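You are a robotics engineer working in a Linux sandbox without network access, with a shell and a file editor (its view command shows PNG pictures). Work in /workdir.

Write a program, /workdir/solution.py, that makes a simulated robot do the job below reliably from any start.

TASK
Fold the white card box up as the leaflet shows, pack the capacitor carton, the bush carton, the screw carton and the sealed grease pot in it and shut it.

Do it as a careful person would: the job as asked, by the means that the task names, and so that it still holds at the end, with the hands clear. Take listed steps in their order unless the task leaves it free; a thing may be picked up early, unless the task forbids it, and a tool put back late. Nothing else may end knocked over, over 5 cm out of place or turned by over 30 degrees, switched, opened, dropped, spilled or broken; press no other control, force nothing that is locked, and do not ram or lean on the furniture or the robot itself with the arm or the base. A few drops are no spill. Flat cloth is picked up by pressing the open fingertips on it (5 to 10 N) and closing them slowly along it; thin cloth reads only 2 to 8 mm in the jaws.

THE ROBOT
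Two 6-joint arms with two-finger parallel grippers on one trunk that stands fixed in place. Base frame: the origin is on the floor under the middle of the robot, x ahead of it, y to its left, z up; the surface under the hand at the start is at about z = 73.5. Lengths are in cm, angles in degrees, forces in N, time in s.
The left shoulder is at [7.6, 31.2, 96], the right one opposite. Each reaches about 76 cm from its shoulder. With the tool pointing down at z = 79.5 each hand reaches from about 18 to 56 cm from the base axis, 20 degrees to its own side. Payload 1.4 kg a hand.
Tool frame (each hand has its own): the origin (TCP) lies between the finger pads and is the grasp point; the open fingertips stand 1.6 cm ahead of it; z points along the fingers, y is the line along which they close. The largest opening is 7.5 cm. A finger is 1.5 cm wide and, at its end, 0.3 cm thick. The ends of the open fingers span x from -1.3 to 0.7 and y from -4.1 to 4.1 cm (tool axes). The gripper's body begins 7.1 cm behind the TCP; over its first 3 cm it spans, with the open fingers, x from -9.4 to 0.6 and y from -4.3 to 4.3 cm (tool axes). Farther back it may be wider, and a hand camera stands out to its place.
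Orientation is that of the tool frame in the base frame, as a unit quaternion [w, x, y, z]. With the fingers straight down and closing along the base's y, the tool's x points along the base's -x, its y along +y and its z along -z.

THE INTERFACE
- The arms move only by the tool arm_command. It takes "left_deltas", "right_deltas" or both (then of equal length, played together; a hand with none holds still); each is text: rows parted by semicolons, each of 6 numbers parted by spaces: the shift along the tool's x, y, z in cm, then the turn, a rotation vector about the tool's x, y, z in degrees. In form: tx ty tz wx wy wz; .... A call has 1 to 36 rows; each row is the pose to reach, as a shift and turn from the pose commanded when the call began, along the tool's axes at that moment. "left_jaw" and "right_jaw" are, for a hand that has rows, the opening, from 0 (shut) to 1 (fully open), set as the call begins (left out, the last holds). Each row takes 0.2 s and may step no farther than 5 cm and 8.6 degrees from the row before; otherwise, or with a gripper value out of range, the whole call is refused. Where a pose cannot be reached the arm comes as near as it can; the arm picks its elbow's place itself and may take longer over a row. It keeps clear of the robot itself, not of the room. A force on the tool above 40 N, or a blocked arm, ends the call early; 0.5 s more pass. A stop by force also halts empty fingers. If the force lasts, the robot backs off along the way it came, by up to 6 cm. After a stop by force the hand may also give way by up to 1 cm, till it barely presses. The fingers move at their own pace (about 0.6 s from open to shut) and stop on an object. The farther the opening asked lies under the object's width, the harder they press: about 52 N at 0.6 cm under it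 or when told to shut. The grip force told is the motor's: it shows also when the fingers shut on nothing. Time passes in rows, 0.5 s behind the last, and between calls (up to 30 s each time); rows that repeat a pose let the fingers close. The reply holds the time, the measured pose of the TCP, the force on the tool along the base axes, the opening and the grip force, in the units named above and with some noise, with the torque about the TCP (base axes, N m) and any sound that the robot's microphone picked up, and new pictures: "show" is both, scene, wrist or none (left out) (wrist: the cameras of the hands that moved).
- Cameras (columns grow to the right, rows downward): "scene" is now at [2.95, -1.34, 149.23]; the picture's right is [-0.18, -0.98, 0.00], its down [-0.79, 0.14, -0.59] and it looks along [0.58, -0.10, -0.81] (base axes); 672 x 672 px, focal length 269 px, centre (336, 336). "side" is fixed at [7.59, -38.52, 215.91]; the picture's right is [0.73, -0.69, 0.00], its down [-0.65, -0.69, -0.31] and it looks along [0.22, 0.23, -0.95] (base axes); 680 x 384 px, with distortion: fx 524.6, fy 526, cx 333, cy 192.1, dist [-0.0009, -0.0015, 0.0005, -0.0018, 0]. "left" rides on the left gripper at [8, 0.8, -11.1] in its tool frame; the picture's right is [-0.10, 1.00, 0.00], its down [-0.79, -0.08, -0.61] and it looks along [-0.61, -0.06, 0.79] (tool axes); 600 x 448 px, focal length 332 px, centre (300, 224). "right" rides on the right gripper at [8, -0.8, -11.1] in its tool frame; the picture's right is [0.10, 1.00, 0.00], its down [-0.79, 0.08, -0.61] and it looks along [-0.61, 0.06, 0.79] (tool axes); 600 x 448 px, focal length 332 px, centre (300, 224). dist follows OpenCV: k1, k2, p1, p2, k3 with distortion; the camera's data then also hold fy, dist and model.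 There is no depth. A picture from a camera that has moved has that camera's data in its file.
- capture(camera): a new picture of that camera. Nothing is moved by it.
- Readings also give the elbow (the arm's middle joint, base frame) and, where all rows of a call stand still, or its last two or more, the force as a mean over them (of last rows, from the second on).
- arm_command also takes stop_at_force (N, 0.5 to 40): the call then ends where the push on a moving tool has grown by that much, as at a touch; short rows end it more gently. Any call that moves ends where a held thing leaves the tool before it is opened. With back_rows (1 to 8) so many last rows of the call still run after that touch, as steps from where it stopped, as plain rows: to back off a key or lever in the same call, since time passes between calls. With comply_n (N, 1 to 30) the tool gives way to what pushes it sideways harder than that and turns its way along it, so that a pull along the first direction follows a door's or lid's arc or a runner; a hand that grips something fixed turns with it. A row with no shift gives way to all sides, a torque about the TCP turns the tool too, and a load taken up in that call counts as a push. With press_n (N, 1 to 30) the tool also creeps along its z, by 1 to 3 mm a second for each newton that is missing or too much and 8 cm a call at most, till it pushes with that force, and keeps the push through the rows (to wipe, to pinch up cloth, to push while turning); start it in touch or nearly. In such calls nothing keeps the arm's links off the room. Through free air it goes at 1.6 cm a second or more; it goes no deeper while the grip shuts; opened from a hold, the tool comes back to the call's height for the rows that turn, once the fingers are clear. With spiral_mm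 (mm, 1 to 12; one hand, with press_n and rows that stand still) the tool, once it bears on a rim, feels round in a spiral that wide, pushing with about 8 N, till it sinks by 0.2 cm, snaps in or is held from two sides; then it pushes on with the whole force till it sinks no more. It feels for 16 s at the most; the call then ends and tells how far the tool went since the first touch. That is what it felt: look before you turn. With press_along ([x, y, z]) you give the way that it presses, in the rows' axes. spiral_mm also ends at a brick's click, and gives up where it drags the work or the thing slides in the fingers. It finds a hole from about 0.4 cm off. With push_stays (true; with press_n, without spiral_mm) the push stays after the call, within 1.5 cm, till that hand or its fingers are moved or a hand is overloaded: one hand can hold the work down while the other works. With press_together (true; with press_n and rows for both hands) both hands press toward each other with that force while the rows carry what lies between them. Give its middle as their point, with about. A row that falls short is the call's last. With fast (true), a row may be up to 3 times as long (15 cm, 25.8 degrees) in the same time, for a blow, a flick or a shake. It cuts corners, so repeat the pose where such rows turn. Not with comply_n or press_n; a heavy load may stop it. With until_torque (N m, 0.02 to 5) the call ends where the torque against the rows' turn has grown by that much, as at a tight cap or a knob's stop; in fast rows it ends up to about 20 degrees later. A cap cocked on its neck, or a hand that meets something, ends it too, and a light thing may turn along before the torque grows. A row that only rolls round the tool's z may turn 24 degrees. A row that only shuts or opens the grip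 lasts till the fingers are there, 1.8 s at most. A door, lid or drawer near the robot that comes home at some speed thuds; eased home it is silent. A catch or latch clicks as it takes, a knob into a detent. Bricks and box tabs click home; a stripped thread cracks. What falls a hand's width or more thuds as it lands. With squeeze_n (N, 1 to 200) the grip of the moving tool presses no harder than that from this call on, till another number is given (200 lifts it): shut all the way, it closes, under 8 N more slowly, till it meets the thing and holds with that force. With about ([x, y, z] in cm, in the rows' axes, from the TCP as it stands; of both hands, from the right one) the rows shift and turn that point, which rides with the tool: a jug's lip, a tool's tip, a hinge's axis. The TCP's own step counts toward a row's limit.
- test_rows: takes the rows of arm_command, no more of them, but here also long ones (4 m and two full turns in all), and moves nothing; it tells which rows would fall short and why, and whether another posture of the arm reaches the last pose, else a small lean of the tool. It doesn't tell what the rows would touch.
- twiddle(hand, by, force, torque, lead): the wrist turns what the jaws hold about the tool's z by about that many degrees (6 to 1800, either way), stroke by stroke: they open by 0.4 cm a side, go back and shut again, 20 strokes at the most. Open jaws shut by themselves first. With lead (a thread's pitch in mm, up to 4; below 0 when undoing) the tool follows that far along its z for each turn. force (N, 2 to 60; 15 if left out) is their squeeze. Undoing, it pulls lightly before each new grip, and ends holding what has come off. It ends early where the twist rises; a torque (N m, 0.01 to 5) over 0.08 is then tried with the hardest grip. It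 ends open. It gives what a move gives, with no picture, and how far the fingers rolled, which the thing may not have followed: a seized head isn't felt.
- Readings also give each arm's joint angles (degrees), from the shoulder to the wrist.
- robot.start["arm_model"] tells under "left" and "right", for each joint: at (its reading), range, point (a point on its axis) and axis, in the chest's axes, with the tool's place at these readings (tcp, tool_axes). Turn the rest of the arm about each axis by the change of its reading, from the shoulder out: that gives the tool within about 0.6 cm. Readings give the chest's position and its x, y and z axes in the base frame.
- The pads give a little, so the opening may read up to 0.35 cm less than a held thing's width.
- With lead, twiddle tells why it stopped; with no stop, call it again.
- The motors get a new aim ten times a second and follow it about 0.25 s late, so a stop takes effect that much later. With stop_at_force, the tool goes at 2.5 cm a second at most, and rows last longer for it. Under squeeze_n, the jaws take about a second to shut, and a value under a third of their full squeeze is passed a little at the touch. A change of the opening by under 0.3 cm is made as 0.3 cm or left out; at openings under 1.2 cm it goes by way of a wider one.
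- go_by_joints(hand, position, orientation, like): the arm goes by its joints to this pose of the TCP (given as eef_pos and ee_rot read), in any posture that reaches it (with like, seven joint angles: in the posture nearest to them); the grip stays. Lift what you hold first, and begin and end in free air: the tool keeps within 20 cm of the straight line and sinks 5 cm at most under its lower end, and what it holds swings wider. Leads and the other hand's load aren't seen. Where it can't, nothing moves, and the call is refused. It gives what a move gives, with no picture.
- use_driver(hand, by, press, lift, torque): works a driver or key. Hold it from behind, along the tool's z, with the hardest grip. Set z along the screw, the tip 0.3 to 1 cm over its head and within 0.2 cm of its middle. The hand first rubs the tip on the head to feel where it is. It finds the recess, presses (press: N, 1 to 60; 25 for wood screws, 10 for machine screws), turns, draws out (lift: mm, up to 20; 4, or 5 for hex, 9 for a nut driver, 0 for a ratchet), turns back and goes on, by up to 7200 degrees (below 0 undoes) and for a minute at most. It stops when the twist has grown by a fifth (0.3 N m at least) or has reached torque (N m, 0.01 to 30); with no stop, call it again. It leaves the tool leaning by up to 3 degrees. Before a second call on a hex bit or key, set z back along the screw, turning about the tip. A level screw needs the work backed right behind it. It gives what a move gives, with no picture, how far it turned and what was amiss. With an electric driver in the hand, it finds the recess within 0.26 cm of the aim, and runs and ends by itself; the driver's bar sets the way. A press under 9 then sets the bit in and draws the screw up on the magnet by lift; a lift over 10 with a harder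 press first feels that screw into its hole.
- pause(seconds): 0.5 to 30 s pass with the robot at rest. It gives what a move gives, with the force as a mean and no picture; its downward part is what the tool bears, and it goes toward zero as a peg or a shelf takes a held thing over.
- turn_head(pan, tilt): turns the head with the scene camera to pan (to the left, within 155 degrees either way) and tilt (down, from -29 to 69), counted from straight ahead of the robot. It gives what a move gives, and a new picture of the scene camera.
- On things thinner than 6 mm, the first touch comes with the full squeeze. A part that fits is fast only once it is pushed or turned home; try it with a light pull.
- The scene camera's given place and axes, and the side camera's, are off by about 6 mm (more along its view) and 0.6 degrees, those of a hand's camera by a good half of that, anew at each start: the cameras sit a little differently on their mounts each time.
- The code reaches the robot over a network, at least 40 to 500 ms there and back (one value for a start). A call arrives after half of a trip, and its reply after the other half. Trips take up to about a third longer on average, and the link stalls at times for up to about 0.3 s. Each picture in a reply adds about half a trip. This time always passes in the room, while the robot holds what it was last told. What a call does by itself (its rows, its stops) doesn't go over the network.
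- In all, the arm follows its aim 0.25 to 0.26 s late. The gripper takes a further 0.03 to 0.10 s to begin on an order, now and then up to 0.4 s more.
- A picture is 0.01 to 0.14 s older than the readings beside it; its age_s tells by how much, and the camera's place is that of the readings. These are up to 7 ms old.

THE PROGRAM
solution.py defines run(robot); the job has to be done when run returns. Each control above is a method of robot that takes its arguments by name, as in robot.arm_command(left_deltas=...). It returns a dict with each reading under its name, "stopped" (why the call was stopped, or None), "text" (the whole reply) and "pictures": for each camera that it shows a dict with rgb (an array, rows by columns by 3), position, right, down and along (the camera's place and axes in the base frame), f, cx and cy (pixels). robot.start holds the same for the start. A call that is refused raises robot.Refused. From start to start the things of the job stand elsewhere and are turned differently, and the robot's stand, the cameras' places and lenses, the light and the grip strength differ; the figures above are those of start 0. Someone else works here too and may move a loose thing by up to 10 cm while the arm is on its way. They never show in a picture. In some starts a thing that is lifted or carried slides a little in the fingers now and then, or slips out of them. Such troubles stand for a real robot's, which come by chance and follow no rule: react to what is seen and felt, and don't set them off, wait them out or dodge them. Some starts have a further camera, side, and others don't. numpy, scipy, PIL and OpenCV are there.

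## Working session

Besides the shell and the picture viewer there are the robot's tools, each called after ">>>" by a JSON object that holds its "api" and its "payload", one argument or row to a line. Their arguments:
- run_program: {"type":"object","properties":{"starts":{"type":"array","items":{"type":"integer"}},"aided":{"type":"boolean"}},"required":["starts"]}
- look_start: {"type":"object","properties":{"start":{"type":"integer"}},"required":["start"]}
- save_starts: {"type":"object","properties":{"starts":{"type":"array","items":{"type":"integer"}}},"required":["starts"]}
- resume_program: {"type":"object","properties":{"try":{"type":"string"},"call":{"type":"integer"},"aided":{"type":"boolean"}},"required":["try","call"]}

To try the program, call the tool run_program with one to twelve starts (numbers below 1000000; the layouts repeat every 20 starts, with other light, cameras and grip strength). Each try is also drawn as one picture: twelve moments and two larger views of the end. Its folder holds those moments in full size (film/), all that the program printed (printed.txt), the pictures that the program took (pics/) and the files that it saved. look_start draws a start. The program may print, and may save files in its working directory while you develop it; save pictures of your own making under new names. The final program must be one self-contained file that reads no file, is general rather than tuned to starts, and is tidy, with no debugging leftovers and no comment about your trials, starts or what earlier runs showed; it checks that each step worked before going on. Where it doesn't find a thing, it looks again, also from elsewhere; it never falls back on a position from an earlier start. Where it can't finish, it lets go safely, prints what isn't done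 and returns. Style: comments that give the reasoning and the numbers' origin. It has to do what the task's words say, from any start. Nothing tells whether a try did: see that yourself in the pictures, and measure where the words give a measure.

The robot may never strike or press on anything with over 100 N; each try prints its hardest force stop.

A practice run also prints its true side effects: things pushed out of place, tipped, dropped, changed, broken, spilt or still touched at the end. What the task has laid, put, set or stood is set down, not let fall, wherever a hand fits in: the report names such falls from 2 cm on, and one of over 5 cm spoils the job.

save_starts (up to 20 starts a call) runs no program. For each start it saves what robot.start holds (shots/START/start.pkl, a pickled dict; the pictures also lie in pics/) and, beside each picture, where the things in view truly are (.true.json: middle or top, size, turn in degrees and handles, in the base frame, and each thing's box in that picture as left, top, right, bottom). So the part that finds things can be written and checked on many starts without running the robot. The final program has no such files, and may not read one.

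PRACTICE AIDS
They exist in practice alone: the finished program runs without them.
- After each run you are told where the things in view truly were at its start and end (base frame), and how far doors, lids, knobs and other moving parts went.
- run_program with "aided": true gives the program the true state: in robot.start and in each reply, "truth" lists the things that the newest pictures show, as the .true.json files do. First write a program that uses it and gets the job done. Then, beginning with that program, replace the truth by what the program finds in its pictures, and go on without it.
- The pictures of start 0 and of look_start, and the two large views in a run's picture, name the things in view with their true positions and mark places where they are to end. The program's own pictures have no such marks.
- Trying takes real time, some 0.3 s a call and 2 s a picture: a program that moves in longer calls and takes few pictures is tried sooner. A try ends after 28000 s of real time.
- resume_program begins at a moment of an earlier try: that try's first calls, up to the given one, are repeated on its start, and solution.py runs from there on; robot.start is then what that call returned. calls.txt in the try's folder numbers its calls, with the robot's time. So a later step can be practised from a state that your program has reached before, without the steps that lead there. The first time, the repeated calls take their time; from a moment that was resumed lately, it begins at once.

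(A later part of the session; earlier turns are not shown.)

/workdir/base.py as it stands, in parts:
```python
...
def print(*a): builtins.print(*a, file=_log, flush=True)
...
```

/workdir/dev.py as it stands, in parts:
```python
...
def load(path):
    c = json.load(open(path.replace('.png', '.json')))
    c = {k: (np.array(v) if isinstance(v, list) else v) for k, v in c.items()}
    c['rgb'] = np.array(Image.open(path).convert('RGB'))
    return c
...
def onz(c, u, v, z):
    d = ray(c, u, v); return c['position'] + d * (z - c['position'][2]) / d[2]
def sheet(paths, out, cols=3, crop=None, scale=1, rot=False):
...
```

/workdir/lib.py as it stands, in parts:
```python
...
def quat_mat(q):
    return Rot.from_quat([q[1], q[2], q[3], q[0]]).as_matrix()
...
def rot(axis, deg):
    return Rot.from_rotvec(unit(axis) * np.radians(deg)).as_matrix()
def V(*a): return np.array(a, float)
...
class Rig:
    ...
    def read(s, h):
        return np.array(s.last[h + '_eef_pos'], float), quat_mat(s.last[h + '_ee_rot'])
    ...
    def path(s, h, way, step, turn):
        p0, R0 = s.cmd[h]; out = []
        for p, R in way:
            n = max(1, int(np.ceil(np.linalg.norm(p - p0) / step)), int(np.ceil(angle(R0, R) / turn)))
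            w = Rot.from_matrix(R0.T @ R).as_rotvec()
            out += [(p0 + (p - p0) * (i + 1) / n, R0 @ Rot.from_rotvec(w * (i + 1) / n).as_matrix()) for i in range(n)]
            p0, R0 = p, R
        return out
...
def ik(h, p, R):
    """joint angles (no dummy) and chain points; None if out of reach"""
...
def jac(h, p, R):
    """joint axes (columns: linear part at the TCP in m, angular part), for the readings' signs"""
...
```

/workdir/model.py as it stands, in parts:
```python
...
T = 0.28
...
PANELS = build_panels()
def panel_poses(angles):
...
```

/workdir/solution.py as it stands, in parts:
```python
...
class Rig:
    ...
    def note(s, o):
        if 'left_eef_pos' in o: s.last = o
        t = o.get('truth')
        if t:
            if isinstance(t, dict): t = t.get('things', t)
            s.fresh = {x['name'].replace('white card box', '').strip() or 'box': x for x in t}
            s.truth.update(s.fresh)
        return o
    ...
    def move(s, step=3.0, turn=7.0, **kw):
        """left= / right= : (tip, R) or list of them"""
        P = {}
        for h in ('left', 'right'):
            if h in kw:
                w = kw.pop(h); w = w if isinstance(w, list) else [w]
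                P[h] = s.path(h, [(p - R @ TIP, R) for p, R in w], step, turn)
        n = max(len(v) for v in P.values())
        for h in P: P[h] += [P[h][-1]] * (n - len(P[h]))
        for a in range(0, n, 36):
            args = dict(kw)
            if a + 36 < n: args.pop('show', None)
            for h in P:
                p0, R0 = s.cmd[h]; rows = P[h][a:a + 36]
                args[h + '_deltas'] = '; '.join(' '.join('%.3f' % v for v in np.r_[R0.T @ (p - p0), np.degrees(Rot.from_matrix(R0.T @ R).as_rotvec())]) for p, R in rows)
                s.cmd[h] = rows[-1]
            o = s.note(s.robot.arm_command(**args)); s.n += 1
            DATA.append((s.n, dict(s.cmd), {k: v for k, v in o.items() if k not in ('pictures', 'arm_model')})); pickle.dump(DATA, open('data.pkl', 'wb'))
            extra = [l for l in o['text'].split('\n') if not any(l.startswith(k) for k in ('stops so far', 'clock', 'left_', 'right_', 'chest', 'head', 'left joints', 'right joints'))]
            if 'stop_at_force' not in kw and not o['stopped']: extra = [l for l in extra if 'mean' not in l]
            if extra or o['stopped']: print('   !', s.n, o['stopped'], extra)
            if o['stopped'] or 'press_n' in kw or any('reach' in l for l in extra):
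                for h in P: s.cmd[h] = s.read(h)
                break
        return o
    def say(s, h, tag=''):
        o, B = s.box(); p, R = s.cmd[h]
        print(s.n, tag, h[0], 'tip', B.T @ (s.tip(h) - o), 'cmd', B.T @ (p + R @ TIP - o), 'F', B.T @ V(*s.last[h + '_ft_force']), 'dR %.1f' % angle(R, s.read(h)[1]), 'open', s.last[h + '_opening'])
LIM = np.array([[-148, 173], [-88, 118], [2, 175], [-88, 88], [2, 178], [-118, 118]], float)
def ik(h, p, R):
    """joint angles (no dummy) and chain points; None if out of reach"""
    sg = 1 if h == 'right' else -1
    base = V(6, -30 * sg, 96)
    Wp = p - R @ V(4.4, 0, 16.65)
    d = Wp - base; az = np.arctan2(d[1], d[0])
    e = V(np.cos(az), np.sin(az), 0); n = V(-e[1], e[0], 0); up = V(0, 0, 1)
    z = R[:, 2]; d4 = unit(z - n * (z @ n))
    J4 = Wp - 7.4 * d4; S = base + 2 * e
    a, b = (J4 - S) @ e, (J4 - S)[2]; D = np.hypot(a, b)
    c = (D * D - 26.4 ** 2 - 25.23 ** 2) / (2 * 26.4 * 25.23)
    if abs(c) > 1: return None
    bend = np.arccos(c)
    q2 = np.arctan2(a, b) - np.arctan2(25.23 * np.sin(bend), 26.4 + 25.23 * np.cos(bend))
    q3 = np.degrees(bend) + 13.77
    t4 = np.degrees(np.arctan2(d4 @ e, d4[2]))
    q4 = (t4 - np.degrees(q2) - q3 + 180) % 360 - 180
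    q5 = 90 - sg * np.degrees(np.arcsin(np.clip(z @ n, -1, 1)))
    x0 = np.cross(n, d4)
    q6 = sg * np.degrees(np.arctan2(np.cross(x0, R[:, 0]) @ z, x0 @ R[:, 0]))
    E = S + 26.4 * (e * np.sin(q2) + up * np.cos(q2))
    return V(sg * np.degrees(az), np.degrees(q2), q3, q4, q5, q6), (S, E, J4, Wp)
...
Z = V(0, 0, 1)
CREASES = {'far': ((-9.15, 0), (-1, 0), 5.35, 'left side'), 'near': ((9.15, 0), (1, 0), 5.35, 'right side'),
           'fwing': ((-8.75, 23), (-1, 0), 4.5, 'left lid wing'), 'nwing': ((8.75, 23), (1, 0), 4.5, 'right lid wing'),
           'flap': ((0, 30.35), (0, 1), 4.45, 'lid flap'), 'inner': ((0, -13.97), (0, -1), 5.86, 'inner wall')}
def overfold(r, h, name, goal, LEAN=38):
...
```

View /workdir/tmp/a.png

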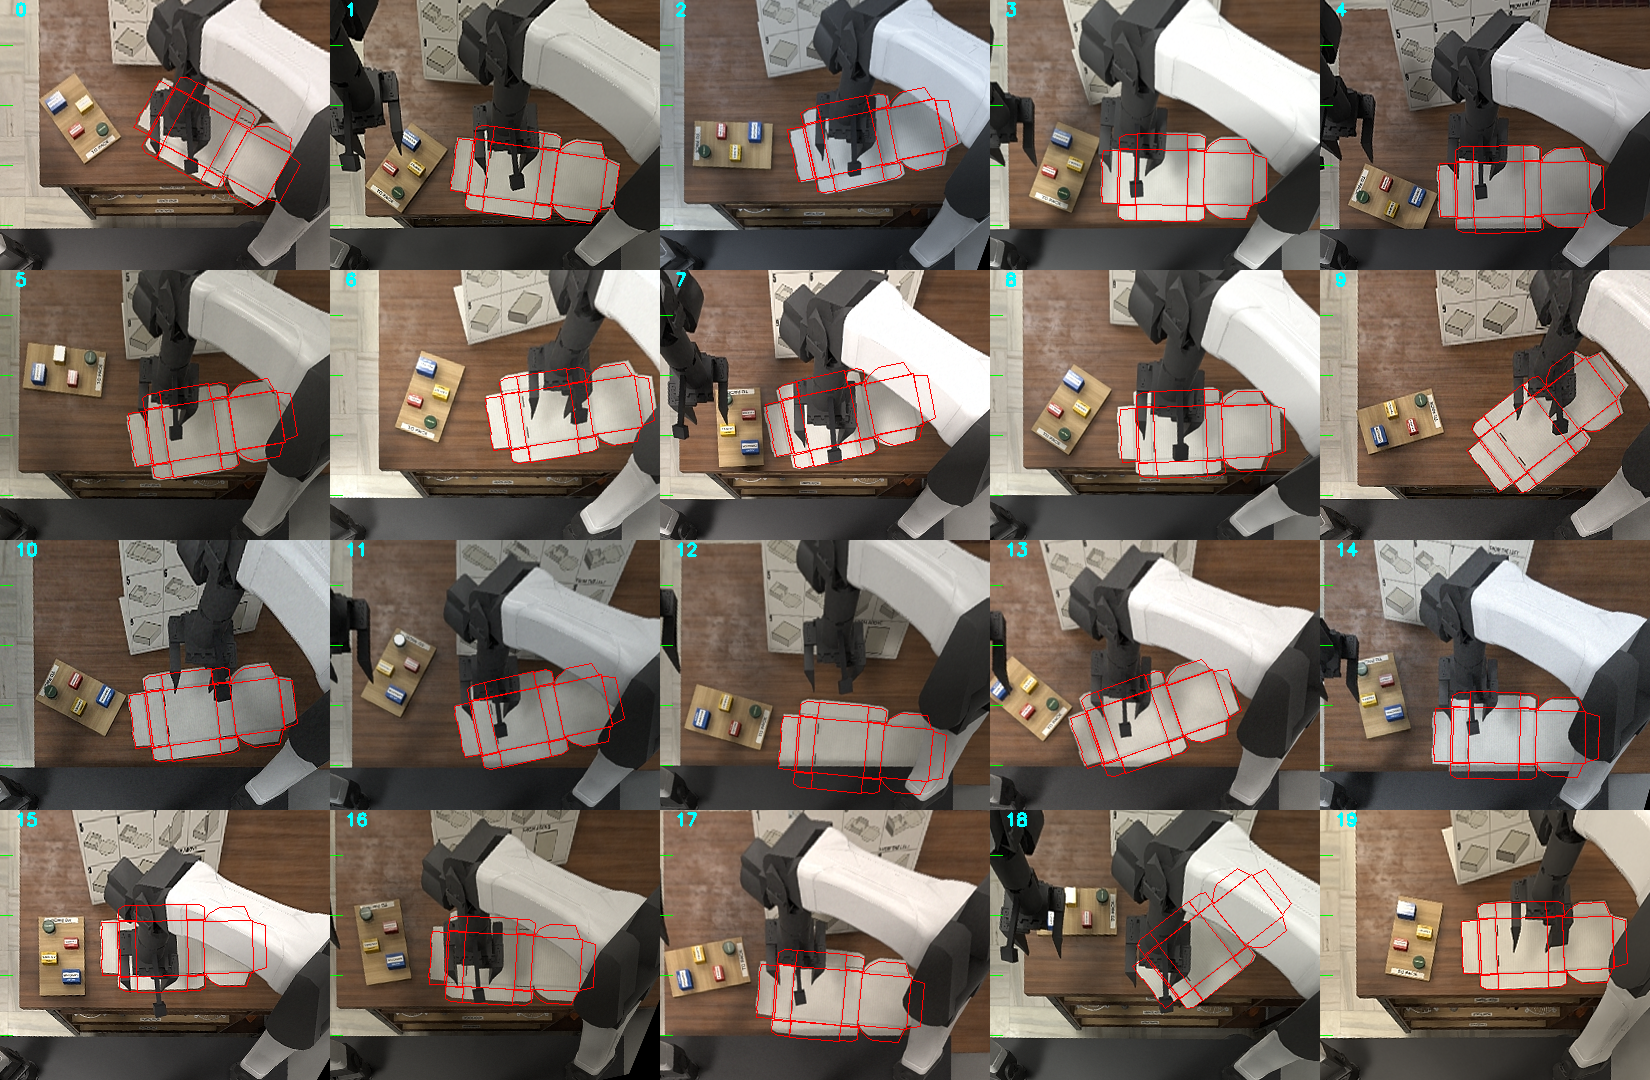

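```bash
cd /workdir; cp vis.py tmp/vis_old.py; cat > vis.py <<'EOF'
NAMES = list(PANELS)
SLOTS = [np.array([(a, -8.2), (a, -7.72), (b, -7.72), (b, -8.2)]) for a, b in ((-6.7, -3.3), (3.3, 6.7))]
def panel_map():
    img = np.full((600, 320), -1, np.int16)
    for i, n in enumerate(NAMES):
        cv2.fillPoly(img, [np.round((PANELS[n]['outline'] + (16, 22)) * 160).astype(np.int32)], i, shift=4)
    return img
PANEL_MAP = panel_map()
def panel_at(xy):
    ij = np.round((np.clip(xy, -99, 99) + (16, 22)) * 10).astype(int)
    return PANEL_MAP[np.clip(ij[..., 1], 0, 599), np.clip(ij[..., 0], 0, 319)]
def cut_edges():
    rows = []
    for i, o in [(i, PANELS[n]['outline']) for i, n in enumerate(NAMES)] + [(0, s) for s in SLOTS]:
        for a, b in zip(o, np.roll(o, -1, 0)):
            length = np.linalg.norm(b - a); d = (b - a) / length
            for t in np.arange(.25, length - .2, .35):
                if panel_at(a + d * t + .16 * V(d[1], -d[0])) < 0 or any(o is s for s in SLOTS):
                    rows.append((i, *(a + d * t), *d))
    rows = np.array(rows)
    return rows[:, 0].astype(int), rows[:, 1:3], rows[:, 3:5]
EDGE_PANEL, EDGE_XY, EDGE_DIR = cut_edges()
def stacked(angles):
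    P = panel_poses(angles)
    return np.array([P[n][0] for n in NAMES]), np.array([P[n][1] for n in NAMES])
def first_hit(eye, dirs, Rs, ts):
    """first panel along each ray (box frame), or -1"""
    e = np.einsum('pji,pj->pi', Rs, eye - ts); d = np.einsum('pji,nj->pni', Rs, dirs)
    t = (np.where(e[:, 2] > T / 2, T, 0.0) - e[:, 2])[:, None] / np.where(abs(d[..., 2]) < 1e-6, 1e-6, d[..., 2])
    hit = (t > 0) & (panel_at(e[:, None, :2] + t[..., None] * d[..., :2]) == np.arange(len(Rs))[:, None])
    return np.where(hit.any(0), np.where(hit, t, np.inf).argmin(0), -1)
class Picture:
    def __init__(s, pic):
        s.rgb, s.f, s.c = pic['rgb'], pic['f'], V(pic['cx'] - .5, pic['cy'] - .5)
        s.pos = V(*pic['position'])
        s.axes = Rot.from_matrix(np.column_stack([pic['right'], pic['down'], pic['along']])).as_matrix()
        im = s.rgb.astype('f') + 4
        s.blue = cv2.GaussianBlur(im[..., 2], (0, 0), .7)
        im = cv2.GaussianBlur(im, (0, 0), 1.0)
        s.warm = np.log(im[..., 0] / im[..., 2])
        s.white = np.percentile(s.blue, 90)
        s.warm -= np.median(s.warm[s.blue >= s.white])
    def pixels(s, Q):
        return Q[..., :2] / np.maximum(Q[..., 2:], .5) * s.f + s.c
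def edge_view(pos, axes, angles, sel=slice(None), side=None):
    """the cut edges' points in the camera's axes, on the face that the camera (box frame) sees"""
    Rs, ts = stacked(angles); k = EDGE_PANEL[sel]
    if side is None: side = np.where(np.einsum('pj,pj->p', Rs[:, :, 2], pos - ts) > T / 2, T, 0.0)[k]
    return (np.einsum('nij,nj->ni', Rs[k], np.c_[EDGE_XY[sel], side]) + ts[k] - pos) @ axes, side, Rs, ts
def find_edges(pic, pos, axes, angles, reach):
    """for each edge point that should show: its pixel, its normal and up to three steps from white to dark along it"""
    Q, side, Rs, ts = edge_view(pos, axes, angles); k = EDGE_PANEL; u = pic.pixels(Q)
    shift = lambda d: pic.pixels(Q + np.einsum('nij,nj->ni', Rs[k], d) @ axes) - u
    t = shift(np.c_[.05 * EDGE_DIR, 0 * k]); spacing = np.linalg.norm(t, axis=1) * 7 + 1e-9
    n = t[:, ::-1] * (7, -7) / spacing[:, None]
    n *= np.sign((shift(np.c_[.05 * EDGE_DIR[:, ::-1] * (1, -1), 0 * k]) * n).sum(1))[:, None]
    band = (shift(np.c_[0 * k, 0 * k, T - 2 * side]) * n).sum(1)
    hits = lambda d: first_hit(pos, np.c_[(u + d * n - pic.c) / pic.f, np.ones(len(u))] @ axes.T, Rs, ts)
    beyond = hits(2)
    sel = np.flatnonzero((Q[:, 2] > 3) & (u > 3).all(1) & (u < V(*pic.blue.shape[::-1]) - 4).all(1) & (hits(-2.5) == k)
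                         & ((beyond < 0) | (band > 1.8)))
    if len(sel) == 0: return None
    u, n = u[sel], n[sel]
    d = np.arange(-reach - 4, reach + 8.1, .5); G = (u[:, None] + n[:, None] * d[:, None]).astype('f')
    L, C = (cv2.remap(I, G[..., 0], G[..., 1], cv2.INTER_LINEAR, borderValue=np.nan) for I in (pic.blue, pic.warm))
    at = lambda A, px: A[:, 8 + int(2 * px):len(d) - 16 + int(2 * px)]
    a, b, c = (np.nan_to_num(at(L, px - 1) - at(L, px + 1)) for px in (-.5, 0, .5))
    inside = at(L, -3)
    hand = (at(L, 8) < .45 * inside) & (at(C, 8) < .15) & (at(C, 4) < .15)
    ok = (b >= a) & (b > c) & (b > .1 * inside) & (inside > .25 * pic.white) & (at(C, -4) < .25) & ~hand \
        & ((at(C, 2) - at(C, -4) > .08) | (at(L, 2) < .6 * inside))
    rank = np.argsort(np.where(ok, -b / np.nan_to_num(inside, nan=1) / (1 + (d[8:-16] / reach) ** 2), 1), 1)[:, :3]
    step = np.where(ok, d[8:-16] + .25 * (a - c) / np.minimum(a - 2 * b + c, -1e-6), 1e4)
    return sel, side[sel], u, n, np.take_along_axis(step, rank, 1), np.minimum(spacing[sel] / 4, 1)
def fit(pic, scene, count, reaches=(40, 12, 4)):
    """scene(x) gives the camera's place and axes in the box frame and the folds, for count unknowns x of unit spread"""
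    x = np.zeros(count); rng = np.random.default_rng(0)
    for reach in reaches:
        found = find_edges(pic, *scene(x), reach)
        if found is None: return x, np.eye(count), {}
        sel, side, u, n, steps, weight = found
        J = np.array([((pic.pixels(edge_view(*scene(x + e), sel, side)[0]) - u) * n).sum(1) * 100 for e in np.eye(count) * .01]).T
        tries = 60 if reach > 20 else 12 if reach > 5 else 1
        D = rng.normal(size=(tries, count)) * min(1, reach / 40); D[0] = 0
        for scale in np.geomspace(max(reach / 4, 1), max(reach / 20, .8), 10):
            e = steps - (D @ J.T)[..., None]
            e = np.take_along_axis(e, abs(e).argmin(2)[..., None], 2)[..., 0]
            w = .25 * weight / (1 + (e / scale) ** 2) ** 2 / scale ** 2
            H = np.einsum('tn,ni,nj->tij', w, J, J, optimize=True) + np.eye(count)
            score = (.125 * weight / (1 + (e / scale) ** 2)).sum(1) * 2 - ((x + D) ** 2).sum(1) / 2
            D += np.linalg.solve(H, ((w * e) @ J - x - D)[..., None])[..., 0]
        best = score.argmax(); x = x + D[best]
    good = abs(e[best]) < 1.5; k = EDGE_PANEL[sel]
    return x, np.linalg.inv(H[best]), {name: (int((good & (k == i)).sum()), int((k == i).sum())) for i, name in enumerate(NAMES)}
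EOF
cat > devv.py <<'EOF'
def overlay(pic, pos, axes, angles):
    im = pic.rgb.copy()
    f = find_edges(pic, pos, axes, angles, 4)
    if f is None: return im
    sel, side, u, n, steps, w = f
    for p, s in zip(u, abs(steps).min(1)): cv2.circle(im, tuple(int(v) for v in np.round(p)), 1, (0, 255, 0) if s < 1.5 else (255, 0, 0), -1)
    return im
EOF
cat > tmp/t1.py <<'EOF'
import sys; sys.path.insert(0,'.')
for f in ('lib.py','model.py','vis.py','devv.py'): exec(open(f).read())
from dev import load, glob, sheet
s=pickle.load(open('shots/8/start.pkl','rb')); M={}
for h in ('left','right'):
    p,R=V(*s[h+'_eef_pos']),quat_mat(s[h+'_ee_rot']); c=Picture(s['pictures'][h]); M[h]=(R.T@(c.pos-p),R.T@c.axes)
out=[];ims=[]
o=V(40.6,-18.4,73.5);B=rot([0,0,1],-177.8)
for f in sorted(glob.glob('runs/011_start8/pics/*right.png')):
    c=Picture(load(f)); R=c.axes@M['right'][1].T; p=c.pos-R@M['right'][0]; t=time.time()
    def scene(x):
        E=Rot.from_rotvec(np.radians(2.5*x[3:])).as_matrix()
        return B.T@(p+E@(c.pos-p)+.8*x[:3]-o),B.T@E@c.axes,{}
    x,C,seen=fit(c,scene,6)
    q=ik('right',p,R)[0]; sd=np.sqrt(np.diag(C))
    print(f[-13:-4],'q',np.round(q),'dp',.8*x[:3],'dr',2.5*x[3:],'sd %.2f %.2f'%(sd[:3].max()*.8,sd[3:].max()*2.5),np.sum(list(seen.values()),0),'%.1fs'%(time.time()-t))
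    out.append((p,R,.8*x[:3],2.5*x[3:]))
    if f[-13:-10] in ('011','013','017','009'): ims.append(overlay(c,*scene(x)))
pickle.dump(out,open('tmp/e11.pkl','wb')); sheet(ims,'tmp/a.png',cols=2)
EOF
python3 tmp/t1.py
```

```text
000_right q [41. 10. 85. 84. 90. 41.] dp [-0.62  0.22  0.58] dr [ 1.2  -0.16 -1.98] sd 0.13 0.19 [349 397] 0.0s
002_right q [ 33.  31.  85.  62.  85. -59.] dp [-0.06 -0.46  0.49] dr [ 0.89  0.75 -1.52] sd 0.24 0.59 [135 226] 0.0s
004_right q [ 33.  31.  85.  62.  85. -59.] dp [-0.04 -0.54  0.5 ] dr [ 0.92  0.76 -1.67] sd 0.24 0.59 [126 226] 0.0s
005_right q [ 33.  31.  85.  61.  85. -59.] dp [-0.09 -0.47  0.45] dr [ 0.87  0.77 -1.53] sd 0.25 0.61 [131 225] 0.0s
006_right q [ 33.  31.  85.  61.  85. -59.] dp [-0.1  -0.46  0.44] dr [ 0.88  0.68 -1.6 ] sd 0.24 0.59 [143 225] 0.0s
008_right q [ 41.  42.  71.  63.  85. -51.] dp [-0.4  -0.53  0.38] dr [ 1.35  0.09 -2.  ] sd 0.19 0.62 [115 161] 0.0s
009_right q [ 44.  29. 108.  40.  85. -48.] dp [-0.25 -0.67  0.23] dr [ 1.67  0.47 -2.33] sd 0.18 0.57 [ 96 170] 0.0s
010_right q [ 32.  55.  62.  60.  85. -59.] dp [-0.21 -0.71  0.56] dr [ 0.99 -0.   -2.25] sd 0.07 0.30 [142 201] 0.0s
011_right q [ 14.  23. 102.  54.  85. -77.] dp [-0.19 -0.42  0.53] dr [ 0.52 -0.08 -2.11] sd 0.24 0.33 [141 295] 0.0s
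013_right q [ 13.  45.  83.  51.  85. -78.] dp [-0.18 -0.49  0.67] dr [ 0.53 -0.17 -1.95] sd 0.12 0.36 [106 288] 0.0s
014_right q [ 20.  14. 132.  32.  85. -72.] dp [-0.16 -0.37  0.44] dr [ 0.9   0.02 -2.2 ] sd 0.31 0.38 [ 92 259] 0.0s
015_right q [ -7.  22. 102.  56.  85. -99.] dp [-0.19 -0.51  0.63] dr [ 0.4  -0.76 -2.22] sd 0.14 0.38 [215 434] 0.0s
017_right q [  -8.   44.   81.   55.   85. -100.] dp [ 0.   -0.43  0.62] dr [ 0.49 -0.32 -1.88] sd 0.09 0.34 [142 412] 0.0s
018_right q [ -17.   17.  127.   39.   85. -109.] dp [-0.15 -0.47  0.63] dr [ 0.51 -0.64 -2.03] sd 0.10 0.28 [153 416] 0.0s
019_right q [-10.  52.  50.  78.  90. -12.] dp [-0.44 -0.26  0.61] dr [ 1.61 -1.24 -1.98] sd 0.21 0.62 [191 193] 0.0s
021_right q [14. 53. 48. 79. 90. 12.] dp [-0.54  0.02  0.6 ] dr [ 1.6  -0.76 -1.78] sd 0.25 0.54 [217 235] 0.0s
022_right q [28. 63. 29. 88. 90. 26.] dp [-0.58  0.15  0.61] dr [ 1.3  -0.11 -1.91] sd 0.25 0.62 [152 183] 0.0s
```

View /workdir/tmp/a.png

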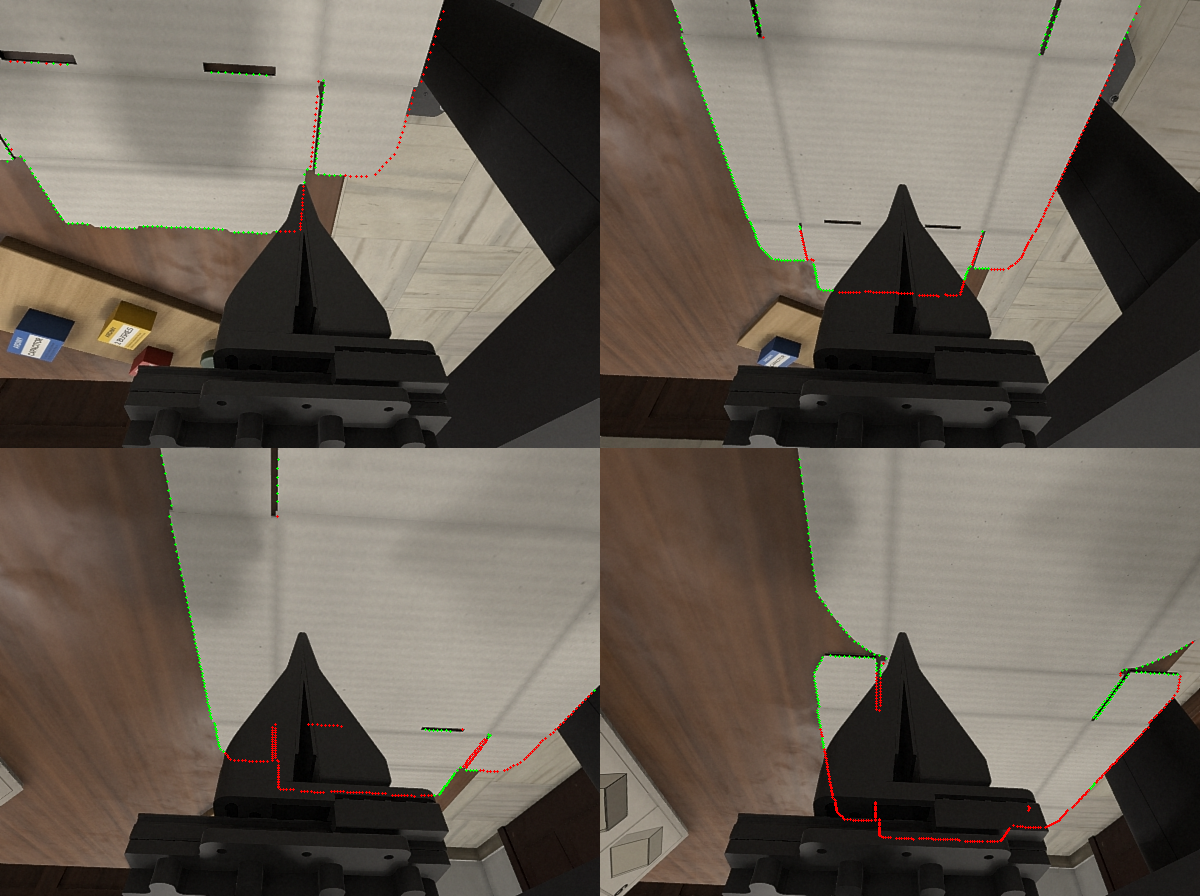

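```bash
cd /workdir; cat > tmp/t3.py <<'EOF'
import sys; sys.path.insert(0,'.')
for f in ('lib.py','model.py','vis.py','devv.py'): exec(open(f).read())
from dev import load, glob, sheet
s=pickle.load(open('shots/8/start.pkl','rb')); M={}
for h in ('left','right'):
    p,R=V(*s[h+'_eef_pos']),quat_mat(s[h+'_ee_rot']); c=Picture(s['pictures'][h]); M[h]=(R.T@(c.pos-p),R.T@c.axes)
for run,o,yaw,sl in (('011_start8',V(40.6,-18.4,73.5),-177.8,slice(0,99)),):
  B=rot([0,0,1],yaw); rows=[]
  for f in sorted(glob.glob(f'runs/{run}/pics/*right.png'))[sl]:
    c=Picture(load(f)); R=c.axes@M['right'][1].T; p=c.pos-R@M['right'][0]
    def scene(x):
        E=Rot.from_rotvec(np.radians(2.5*x[3:])).as_matrix()
        return B.T@(p+E@(c.pos-p)+.8*x[:3]-o),B.T@E@c.axes,{}
    x,C,seen=fit(c,scene,6); S=V(.8,.8,.8,2.5,2.5,2.5)
    q,J=jac('right',p,R); J=J*V(100*np.pi/180,100*np.pi/180,100*np.pi/180,1,1,1)[:,None]
    rows.append((x*S,C*S*S[:,None],J,R,p))
  for name in ('tool','world','joints','joints+tool'):
    A=[];b=[];AA=[]
    for y,C,J,R,p in rows:
        W=np.linalg.cholesky(np.linalg.inv(C*.3+np.diag([.05]*3+[.15]*3)**2)).T
        Tm=np.block([[R,0*R],[0*R,R]]); parts={'tool':Tm*V(1,1,1,3,3,3),'world':np.diag([1,1,1,3,3,3.]),'joints':np.c_[J*2,Tm*.35],'joints+tool':np.c_[J*2,Tm*V(.5,.5,.5,2,2,2)]}[name]
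        A.append(W@parts);b.append(W@y);AA.append(parts)
    A=np.vstack(A);b=np.concatenate(b); z=np.linalg.solve(A.T@A+np.eye(A.shape[1]),A.T@b)
    res=np.array([r[0]-a@z for r,a in zip(rows,AA)])
    print(name,'chi %.2f'%np.sqrt(np.mean((A@z-b)**2)),'rms',np.sqrt((res**2).mean(0)),'z',z)
EOF
python3 tmp/t3.py
```

```text
tool chi 2.01 rms [0.1  0.13 0.1  0.65 0.6  0.24] z [ 0.48  0.16 -0.58 -0.09 -0.25  0.66]
world chi 2.55 rms [0.19 0.26 0.11 0.41 0.58 0.24] z [-0.24 -0.4   0.53  0.33  0.   -0.65]
joints chi 1.22 rms [0.1  0.14 0.1  0.33 0.33 0.24] z [-0.07 -0.2   0.49 -0.56 -0.38  0.89  1.66 -0.14 -2.15 -0.71 -0.16  0.17]
joints+tool chi 1.22 rms [0.1  0.14 0.1  0.33 0.33 0.24] z [-0.06 -0.19  0.52 -0.6  -0.37  0.47  1.17  0.01 -1.57 -0.13 -0.03  0.46]
```

```bash
cd /workdir; python3 -c "
from dev import *
sheet(['runs/011_start8/pics/030_left.png','runs/011_start8/pics/033_left.png'],'tmp/a.png',cols=2,scale=1.2)"
```

```text
(no output)
```

View /workdir/tmp/a.png

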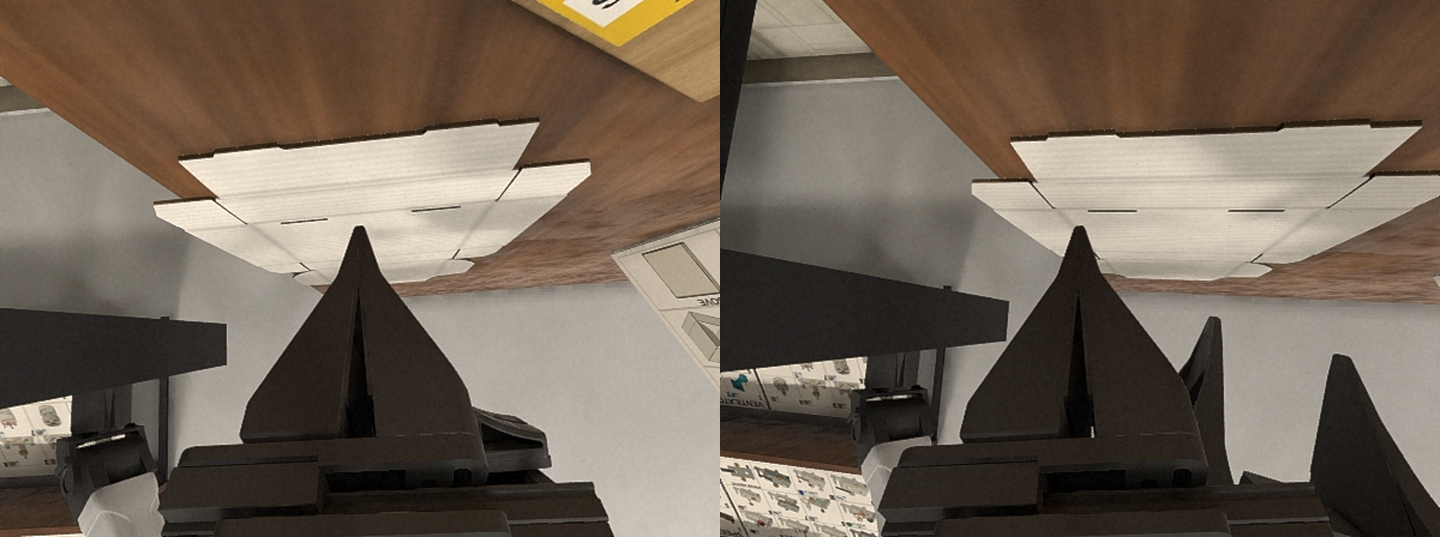

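```bash
cd /workdir; mkdir -p src
cat > src/a_head.py <<'EOF'
import numpy as np, cv2
from scipy.spatial.transform import Rotation
TABLE = 73.5
def V(*a):
    return np.array(a, float)
X, Y, Z = np.eye(3)
def unit(v):
    return v / np.linalg.norm(v)
def turn(vector):
    """Matrix of a rotation vector in degrees."""
    return cv2.Rodrigues(np.radians(V(*vector)))[0]
def rot(axis, degrees):
    return turn(unit(axis) * degrees)
def turn_between(A, B):
    """Rotation vector in degrees, in A's axes, that takes A to B."""
    return np.degrees(Rotation.from_matrix(A.T @ B).as_rotvec())
def frame(z, x):
    z = unit(z); x = unit(x - z * (x @ z))
    return np.column_stack([x, np.cross(z, x), z])
def cos(degrees):
    return np.cos(np.radians(degrees))
def sin(degrees):
    return np.sin(np.radians(degrees))
class Trouble(Exception):
    pass
EOF
cat > src/b_kin.py <<'EOF'
HANDS = ('left', 'right')
SIDE = {'left': -1, 'right': 1}
TIP = V(.2, 0, 1.6)
WRIST = V(4.4, 0, 16.65) + TIP
LIMITS = np.array([[-148, 173], [-88, 118], [20, 175], [-88, 88], [2, 178], [-118, 118]], float)
STIFFNESS = V(300, 280, 250, 17, 17, 13)
def arm(hand, tip, R):
    """Joint angles, joint axes and a point on each axis for a pose of the fingertips; None if it is out of reach."""
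    side = SIDE[hand]; base = V(6, -30 * side, 96)
    wrist = tip - R @ WRIST
    ahead = unit((wrist - base) * (1, 1, 0)); across = np.cross(Z, ahead)
    z = R[:, 2]; link = unit(z - across * (z @ across))
    shoulder, fourth = base + 2 * ahead, wrist - 7.4 * link
    a, b = (fourth - shoulder) @ ahead, (fourth - shoulder)[2]
    c = (a * a + b * b - 26.4 ** 2 - 25.23 ** 2) / (2 * 26.4 * 25.23)
    if abs(c) > 1:
        return None
    bend = np.degrees(np.arccos(c))
    q2 = np.degrees(np.arctan2(a, b) - np.arctan2(25.23 * sin(bend), 26.4 + 25.23 * c))
    q3 = bend + 13.77
    q4 = (np.degrees(np.arctan2(link @ ahead, link[2])) - q2 - q3 + 180) % 360 - 180
    q5 = 90 - side * np.degrees(np.arcsin(np.clip(z @ across, -1, 1)))
    fifth = np.cross(across, link)
    q6 = side * np.degrees(np.arctan2(np.cross(fifth, R[:, 0]) @ z, fifth @ R[:, 0]))
    q1 = side * np.degrees(np.arctan2(ahead[1], ahead[0]))
    elbow = shoulder + 26.4 * (ahead * sin(q2) + Z * cos(q2))
    return (V(q1, q2, q3, q4, q5, q6), np.array([Z, across, across, across, fifth, z]),
            np.array([base, shoulder, elbow, fourth, wrist, wrist]))
def bent(chain, tip, R, degrees):
    """The pose after each joint of the chain has turned by so many degrees."""
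    for axis, point, d in list(zip(chain[1], chain[2], degrees))[::-1]:
        Q = turn(axis * d)
        tip, R = point + Q @ (tip - point), Q @ R
    return tip, R
def torques(chain, force, at):
    return (chain[1] * np.cross((at - chain[2]) / 100, force)).sum(1)
def margin(hand, tip, R):
    """Degrees to the nearest joint limit; the wrist also has to stay clear of the robot's mounting plate (x < 15)."""
    chain = arm(hand, tip, R)
    if chain is None:
        return -99
    return min((chain[0] - LIMITS[:, 0]).min(), (LIMITS[:, 1] - chain[0]).min(), (chain[2][5][0] - 19) * 3)
def rolled(hand, tip, z, roll):
    """Tool axes with z as given and the last joint at about roll."""
    R = frame(z, (V(6, -30 * SIDE[hand], 0) - tip) * (1, 1, 0))
    for _ in range(4):
        chain = arm(hand, tip, R)
        if chain is not None:
            R = rot(z, (roll - chain[0][5]) * SIDE[hand]) @ R
    return R
EOF
sed -e '/^TABLE/d' model.py > src/c_model.py
cp vis.py src/d_vis.py; sed -i 's/Rot\./Rotation./' src/d_vis.py
cat >> src/d_vis.py <<'EOF'
def find_tip(pic, guess):
    """the topmost point of a dark finger against white card"""
    u0, v0 = np.round(guess).astype(int)
    g = cv2.resize(pic.rgb[v0 - 26:v0 + 26, u0 - 26:u0 + 26].mean(2).astype('f'), None, fx=4, fy=4, interpolation=cv2.INTER_CUBIC)
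    dark, light = np.percentile(g[-24:], 8), np.percentile(g, 80)
    if light < dark + 30: return None
    n, lab, st, _ = cv2.connectedComponentsWithStats((g < (dark + light) / 2).astype(np.uint8))
    best = [i for i in range(1, n) if st[i, 1] > 4 and st[i, 1] + st[i, 3] == len(g) and st[i, 4] > 600]
    if len(best) != 1: return None
    m = lab == best[0]; top = np.argmax(m.sum(1) >= 8); cols = np.flatnonzero(m[top + 5])
    if len(cols) > 40: return None
    return V(u0 - 26 + (cols.mean() + .5) / 4 - .5, v0 - 26 + top / 4 - .5)
EOF
cat > src/e_cell.py <<'EOF'
HINGES = NAMES[1:]
BOX, FOLDS = slice(0, 3), slice(3, 3 + len(HINGES))
JOINTS = {h: slice(FOLDS.stop + 9 * i, FOLDS.stop + 9 * i + 6) for i, h in enumerate(HANDS)}
MOUNT = {h: slice(JOINTS[h].stop, JOINTS[h].stop + 3) for h in HANDS}
OPEN = 7.5
CORNER = V(.7, 0, 1.3) - TIP
class Pose:
    """Where the point between the fingertips is to be (box frame), and the force with which the hand is to push at a point."""
    def __init__(s, tip, R, push=V(0, 0, 0), at=None):
        s.tip, s.R, s.push, s.at = tip, R, push, tip if at is None else at
class Cell:
    def __init__(s, robot):
        s.robot, s.last = robot, robot.start
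        s.aim = {h: s.reading(h) for h in HANDS}
        s.x = np.zeros(MOUNT['right'].stop)
        spread = np.full(len(s.x), .05)
        for h in HANDS:
            spread[JOINTS[h]], spread[MOUNT[h]] = (.7, .7, 1, 2, 2, 2.5), .35
        s.P = np.diag(spread ** 2)
        s.shift = {h: np.zeros(3) for h in HANDS}
        s.seen = {}
    def call(s, name, **arguments):
        reply = getattr(s.robot, name)(**arguments)
        if 'left_eef_pos' in reply:
            s.last = reply
        return reply
    def reading(s, hand):
        w, x, y, z = s.last[hand + '_ee_rot']
        R = Rotation.from_quat([x, y, z, w]).as_matrix()
        return V(*s.last[hand + '_eef_pos']) + R @ TIP, R
    def box(s, x=None):
        x = s.x if x is None else x
        return V(x[0], x[1], TABLE), rot(Z, x[2])
    def fold(s, name):
        return s.x[FOLDS][HINGES.index(name)]
    def expect(s, name, angle, spread):
        i = FOLDS.start + HINGES.index(name)
        s.x[i], s.P[i], s.P[:, i] = angle, 0, 0
        s.P[i, i] = spread ** 2
    def loosen(s, cm, degrees):
        s.P[BOX, BOX] += np.diag(V(cm, cm, degrees) ** 2)
    def pose(s, hand):
        """The hand's true pose in the box frame."""
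        tip, R = s.reading(hand); o, B = s.box()
        tip, R = bent(arm(hand, tip, R), tip, R, s.x[JOINTS[hand]])
        return Pose(B.T @ (tip - o), B.T @ R)
    def gap(s, hand):
        return s.last[hand + '_opening']
    def force(s, hand):
        return s.box()[1].T @ V(*s.last[hand + '_ft_force'])
    def world(s, pose):
        o, B = s.box()
        return o + B @ pose.tip, B @ pose.R
    def command(s, hand, pose):
        """What the readings have to be asked for, so that the hand stands at the pose and pushes as it says."""
        o, B = s.box(); tip, R = s.world(pose)
        chain = arm(hand, tip, R)
        if chain is None:
            return tip, R
        give = np.degrees(torques(chain, B @ pose.push, o + B @ pose.at) / STIFFNESS)
        return bent(chain, tip, R, give - s.x[JOINTS[hand]])
    def margin(s, hand, pose):
        return min(margin(hand, *s.world(pose)), margin(hand, *s.command(hand, pose)))
    def drive(s, hand, targets, step=3.0, swing=7.0, gap=None, **options):
        """Straight moves through targets given as readings. Tells whether the hand went all the way."""
        rows = []; tip, R = s.aim[hand]
        for to_tip, to_R in targets:
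            w = turn_between(R, to_R)
            n = int(max(np.linalg.norm(to_tip - tip) / step, np.linalg.norm(w) / swing)) + 1
            rows += [(tip + (to_tip - tip) * i / n, R @ turn(w * i / n)) for i in range(1, n + 1)]
            tip, R = to_tip, to_R
        if gap is not None:
            options[hand + '_jaw'] = float(np.clip(gap / OPEN, 0, 1))
        for first in range(0, len(rows), 36):
            tip, R = s.aim[hand]; part = rows[first:first + 36]
            options[hand + '_deltas'] = '; '.join(
                ' '.join('%.3f' % v for v in (*(R.T @ (t - Q @ TIP - tip) + TIP), *turn_between(R, Q))) for t, Q in part)
            reply = s.call('arm_command', **options)
            s.aim[hand] = part[-1]
            if reply['stopped'] or 'out of reach' in reply['text']:
                s.aim[hand] = s.reading(hand)
                return False
        return True
    def move(s, hand, *poses, **options):
        return s.drive(hand, [s.command(hand, p) for p in poses], **options)
    def travel(s, hand, pose, height=14, **options):
        """Up, across with the last joint kept within its range, and down."""
        (t0, R0), (t1, R1) = s.aim[hand], s.command(hand, pose)
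        a, b = (V(t[0], t[1], max(t[2], TABLE + height)) for t in (t0, t1))
        roll0, roll1 = (arm(hand, t, R)[0][5] for t, R in (s.reading(hand), (t1, R1)))
        way = [(a, R0)]
        for f in np.arange(1, 6) / 6:
            t = a + (b - a) * f
            way.append((t, rolled(hand, t, unit(R0[:, 2] * (1 - f) + R1[:, 2] * f), roll0 + (roll1 - roll0) * f)))
        return s.drive(hand, way + [(b, R1), (t1, R1)], **options)
    def picture(s, camera):
        return Picture(s.call('capture', camera=camera)['pictures'][camera])
    def look(s, hand, pressing=False, pic=None):
        """Fits the card's edges in a picture of the hand's camera. Gives the hand's pose as seen, or None."""
        pic = pic or s.picture(hand)
        tip, R = s.reading(hand); chain = arm(hand, tip, R)
        lens, axes = R.T @ (pic.pos - tip) + s.shift[hand], R.T @ pic.axes
        L = np.linalg.cholesky(s.P + 1e-9 * np.eye(len(s.x)))
        play = V(.3, 1, 1, 1.5, 1.5, 1) if pressing else V(.15, .15, .2, .3, .3, .3)
        def hand_pose(z):
            x = s.x + L @ z[6:]; o, B = s.box(x)
            t, Q = bent(chain, tip, R, x[JOINTS[hand]] + play * z[:6])
            return x, Pose(B.T @ (t - o), B.T @ Q)
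        def scene(z):
            x, p = hand_pose(z)
            return p.tip + p.R @ lens, p.R @ turn(x[MOUNT[hand]]) @ axes, dict(zip(HINGES, x[FOLDS]))
        z, C, s.seen = fit(pic, scene, 6 + len(s.x))
        s.debug(pic, scene(z), z)
        if sum(good for good, _ in s.seen.values()) < 30:
            return None
        s.x, pose = hand_pose(z)
        s.P = L @ C[6:, 6:] @ L.T
        return pose
    def debug(s, *a):
        pass
    def find_fingers(s, hand, pic):
        """Corrects the camera's place on the hand by where it sees the open fingertips."""
        tip, R = s.reading(hand); lens, axes = R.T @ (pic.pos - tip), R.T @ pic.axes
        corners = [CORNER + Y * side * (s.gap(hand) / 2 + .12) for side in (-1, 1)]
        pixels = [find_tip(pic, pic.pixels((c - lens) @ axes)) for c in corners]
        if any(p is None for p in pixels):
            return False
        rays = [unit(axes @ V(*((p - pic.c) / pic.f), 1)) for p in pixels]
        across = [np.eye(3) - np.outer(r, r) for r in rays]
        s.shift[hand] = np.linalg.solve(sum(across), sum(A @ c for A, c in zip(across, corners))) - lens
        return True
EOF
cat > src/z_dev.py <<'EOF'
import pickle, builtins, os
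np.set_printoptions(precision=2, suppress=True, linewidth=200)
_log = open('log.txt', 'w')
def print(*a): builtins.print(*a, file=_log, flush=True)
TRUE = {'left side': 'far', 'right side': 'near', 'left front ear': 'far front', 'left back ear': 'far back', 'right front ear': 'near front', 'right back ear': 'near back',
        'front wall': 'front', 'wall top': 'top', 'inner wall': 'inner', 'back wall': 'back', 'lid': 'lid', 'left lid wing': 'far wing', 'right lid wing': 'near wing'}
short = lambda n: ''.join(w[0] for w in n.split()) if ' ' in n else n
_Cell = Cell
class Cell(_Cell):
    def __init__(s, robot):
        _Cell.__init__(s, robot); s.n = 0; s.true = {}; s.tbox = None; s.things = {}; s.note(robot.start); s.rec = []
    def note(s, o):
        t = o.get('truth')
        if isinstance(t, dict): t = t.get('things', t)
        for x in t or []:
            n = x['name'].replace('white card box', '').strip(); s.things[n] = x
            if n == '': s.tbox = V(*x['centre'][:2], x['yaw'])
            if 'now' in x: s.true[TRUE.get(n, 'flap' if 'flap' in n else n)] = x['now']
    def call(s, name, **a):
        o = _Cell.call(s, name, **a); s.n += 1; s.note(o)
        extra = [l[:150] for l in o['text'].split('\n') if any(k in l for k in ('reach', 'sound', 'heard', 'click', 'thud'))]
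        if extra or o.get('stopped'): print('   !', s.n, o.get('stopped'), extra)
        return o
    def debug(s, pic, scene, z):
        im = pic.rgb.copy(); f = find_edges(pic, *scene, 4)
        if f is not None:
            for p, e in zip(f[2], abs(f[4]).min(1)): cv2.circle(im, tuple(int(v) for v in np.round(p)), 1, (0, 255, 0) if e < 1.5 else (255, 0, 0), -1)
        cv2.putText(im, str(s.n), (5, 440), 0, .8, (0, 255, 255), 2)
        cv2.imwrite('v%03d.jpg' % s.n, im[..., ::-1]); s.z = z
    def look(s, hand, pressing=False, pic=None):
        pic = pic or s.picture(hand)
        pickle.dump(dict(hand=hand, pressing=pressing, x=s.x, P=s.P, shift=s.shift, true=s.true, tbox=s.tbox, last={k: v for k, v in s.last.items() if k not in ('pictures', 'truth')},
                         pic=dict(rgb=cv2.imencode('.png', pic.rgb)[1], f=pic.f, cx=pic.c[0] + .5, cy=pic.c[1] + .5, position=pic.pos, right=pic.axes[:, 0], down=pic.axes[:, 1], along=pic.axes[:, 2])), open('s%03d.pkl' % s.n, 'wb'))
        p = _Cell.look(s, hand, pressing, pic); s.keep()
        return p
    def keep(s):
        pickle.dump((s.x, s.P, s.shift), open('k%03d.pkl' % s.n, 'wb'))
    def state(s):
        out = ['%s %.0f/%s' % (short(n), s.fold(n), '%.0f' % s.true[n] if n in s.true else '?') for n in HINGES if abs(s.fold(n)) > 1.5 or abs(s.true.get(n, 0)) > 1.5]
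        e = s.x[BOX] - s.tbox if s.tbox is not None else s.x[BOX].copy(); e[2] = (e[2] + 180) % 360 - 180
        return '[%s] boxerr %.1f %.1f %.1f m%d' % (' '.join(out), *e, sum(g for g, _ in s.seen.values()))
    def from_truth(s):
        s.x[BOX] = s.tbox; s.loosen(.1, .3)
        for n, a in s.true.items():
            if n in HINGES: s.expect(n, a, 1 if abs(a) > 1 else .05)
EOF
cat > b.sh <<'EOF'
#!/bin/bash
cd /workdir; cat src/[a-y]_*.py src/z_dev.py "$@" > solution.py; python3 -m py_compile solution.py; cat src/[a-y]_*.py > lib2.py
EOF
chmod +x b.sh
cat > exp/p1.py <<'EOF'
def pinch_test(c, h, name, C, out, L, a=1.2, F=20, N=11, psi=10, lam=38):
    e = np.cross(out, Z); C = V(*C, T)
    def base(s): return frame(-Z - s * np.tan(np.radians(psi)) * e, s * e)
    def pose(P, th, gap, F=0, s=None):
        Q = rot(e, th); return Pose(P + Q @ out * gap / 2, Q @ base(s or side), -F * Z, P)
    side = max((1, -1), key=lambda s: min(c.margin(h, pose(C - a * out, l, 7, F, s)) for l in (0, lam)))
    print(name, 'side', side, [round(c.margin(h, pose(C - a * out, l, 7, F))) for l in (0, lam)])
    def say(t, look=True, pressing=True):
        def d(p):
            y = p.R[:, 1] * np.sign(p.R[:, 1] @ out); q = p.tip - y * c.gap(h) / 2 - C
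            return 'in %.2f z %.2f th %.1f' % (-q @ out, q[2], np.degrees(np.arcsin(y[2])))
        v = c.look(h, pressing) if look else None
        f = c.force(h); M = c.box()[1].T @ V(*c.last[h + '_wrist_torque'])
        print(c.n, t, '| rd', d(c.pose(h)), '| vis', d(v) if v else '', '| F %.0f %.0f cop %.1f' % (f @ out, f[2], M @ e / max(f[2], 3) * 100), 'g', c.gap(h), c.last[h + '_gripper_force'], c.state() if look else '')
        return v
    P = C - a * out; g = 7.5
    c.travel(h, pose(P + 7 * Z, 0, g), gap=g, squeeze_n=200); c.loosen(.5, 2); say('hover', True, False)
    c.move(h, pose(P + 1 * Z, 0, g)); say('low', True, False)
    c.move(h, pose(P, 0, g, 8), step=.5); say('8N')
    c.move(h, pose(P - .4 * Z, 0, g, F), step=.5); c.loosen(.1, .3); v = say('F')
    y = v.R[:, 1] * np.sign(v.R[:, 1] @ out); th = -np.degrees(np.arcsin(y[2])) - 2.2
    P = P - .4 * Z
    c.move(h, pose(P, th + 1.5, g, F)); say('th %.1f' % (th + 1.5), False)
    g = a + L
    c.move(h, *[pose(P, th + 1.5, g, F)] * 5, gap=g - 1.5, squeeze_n=N); c.loosen(.3, 1); say('shut')
    c.move(h, pose(P, th, c.gap(h), F)); say('th %.1f' % th, False)
    for d in (lam / 2, lam):
        c.move(h, pose(P, th + d, c.gap(h), F), swing=4); c.expect(name, d * 1.1, 8); c.loosen(.2, 1); say('lean %d' % d)
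    c.move(h, *[pose(P, th + d, 7.5, 8)] * 3, pose(P + 4 * Z, th + d / 2, 7.5), gap=7.5); c.expect(name, 15, 8); c.loosen(.3, 1); say('free', True, False)
def calibrate(c, h, at):
    R = c.box()[1].T @ rolled(h, c.world(Pose(at, np.eye(3)))[0], -Z, 0)
    c.travel(h, Pose(at, R), gap=OPEN); pic = c.picture(h); ok = c.find_fingers(h, pic); c.look(h, pic=pic)
    print(c.n, 'cal', h, ok, c.shift[h], c.x[JOINTS[h]], c.state())
def run(robot):
    c = Cell(robot); c.from_truth()
    calibrate(c, 'right', V(-5, 0, 12))
    pinch_test(c, 'right', 'far', (-9.15, 0), -X, 5.35)
    pinch_test(c, 'right', 'near', (9.15, 0), X, 5.35)
    pinch_test(c, 'right', 'far wing', (-8.75, 23), -X, 4.5, a=2)
    pinch_test(c, 'right', 'near wing', (8.75, 23), X, 4.5, a=2)
    pinch_test(c, 'right', 'flap', (0, 30.35), Y, 4.45, a=2)
EOF
./b.sh exp/p1.py
```

```text
(no output)
```

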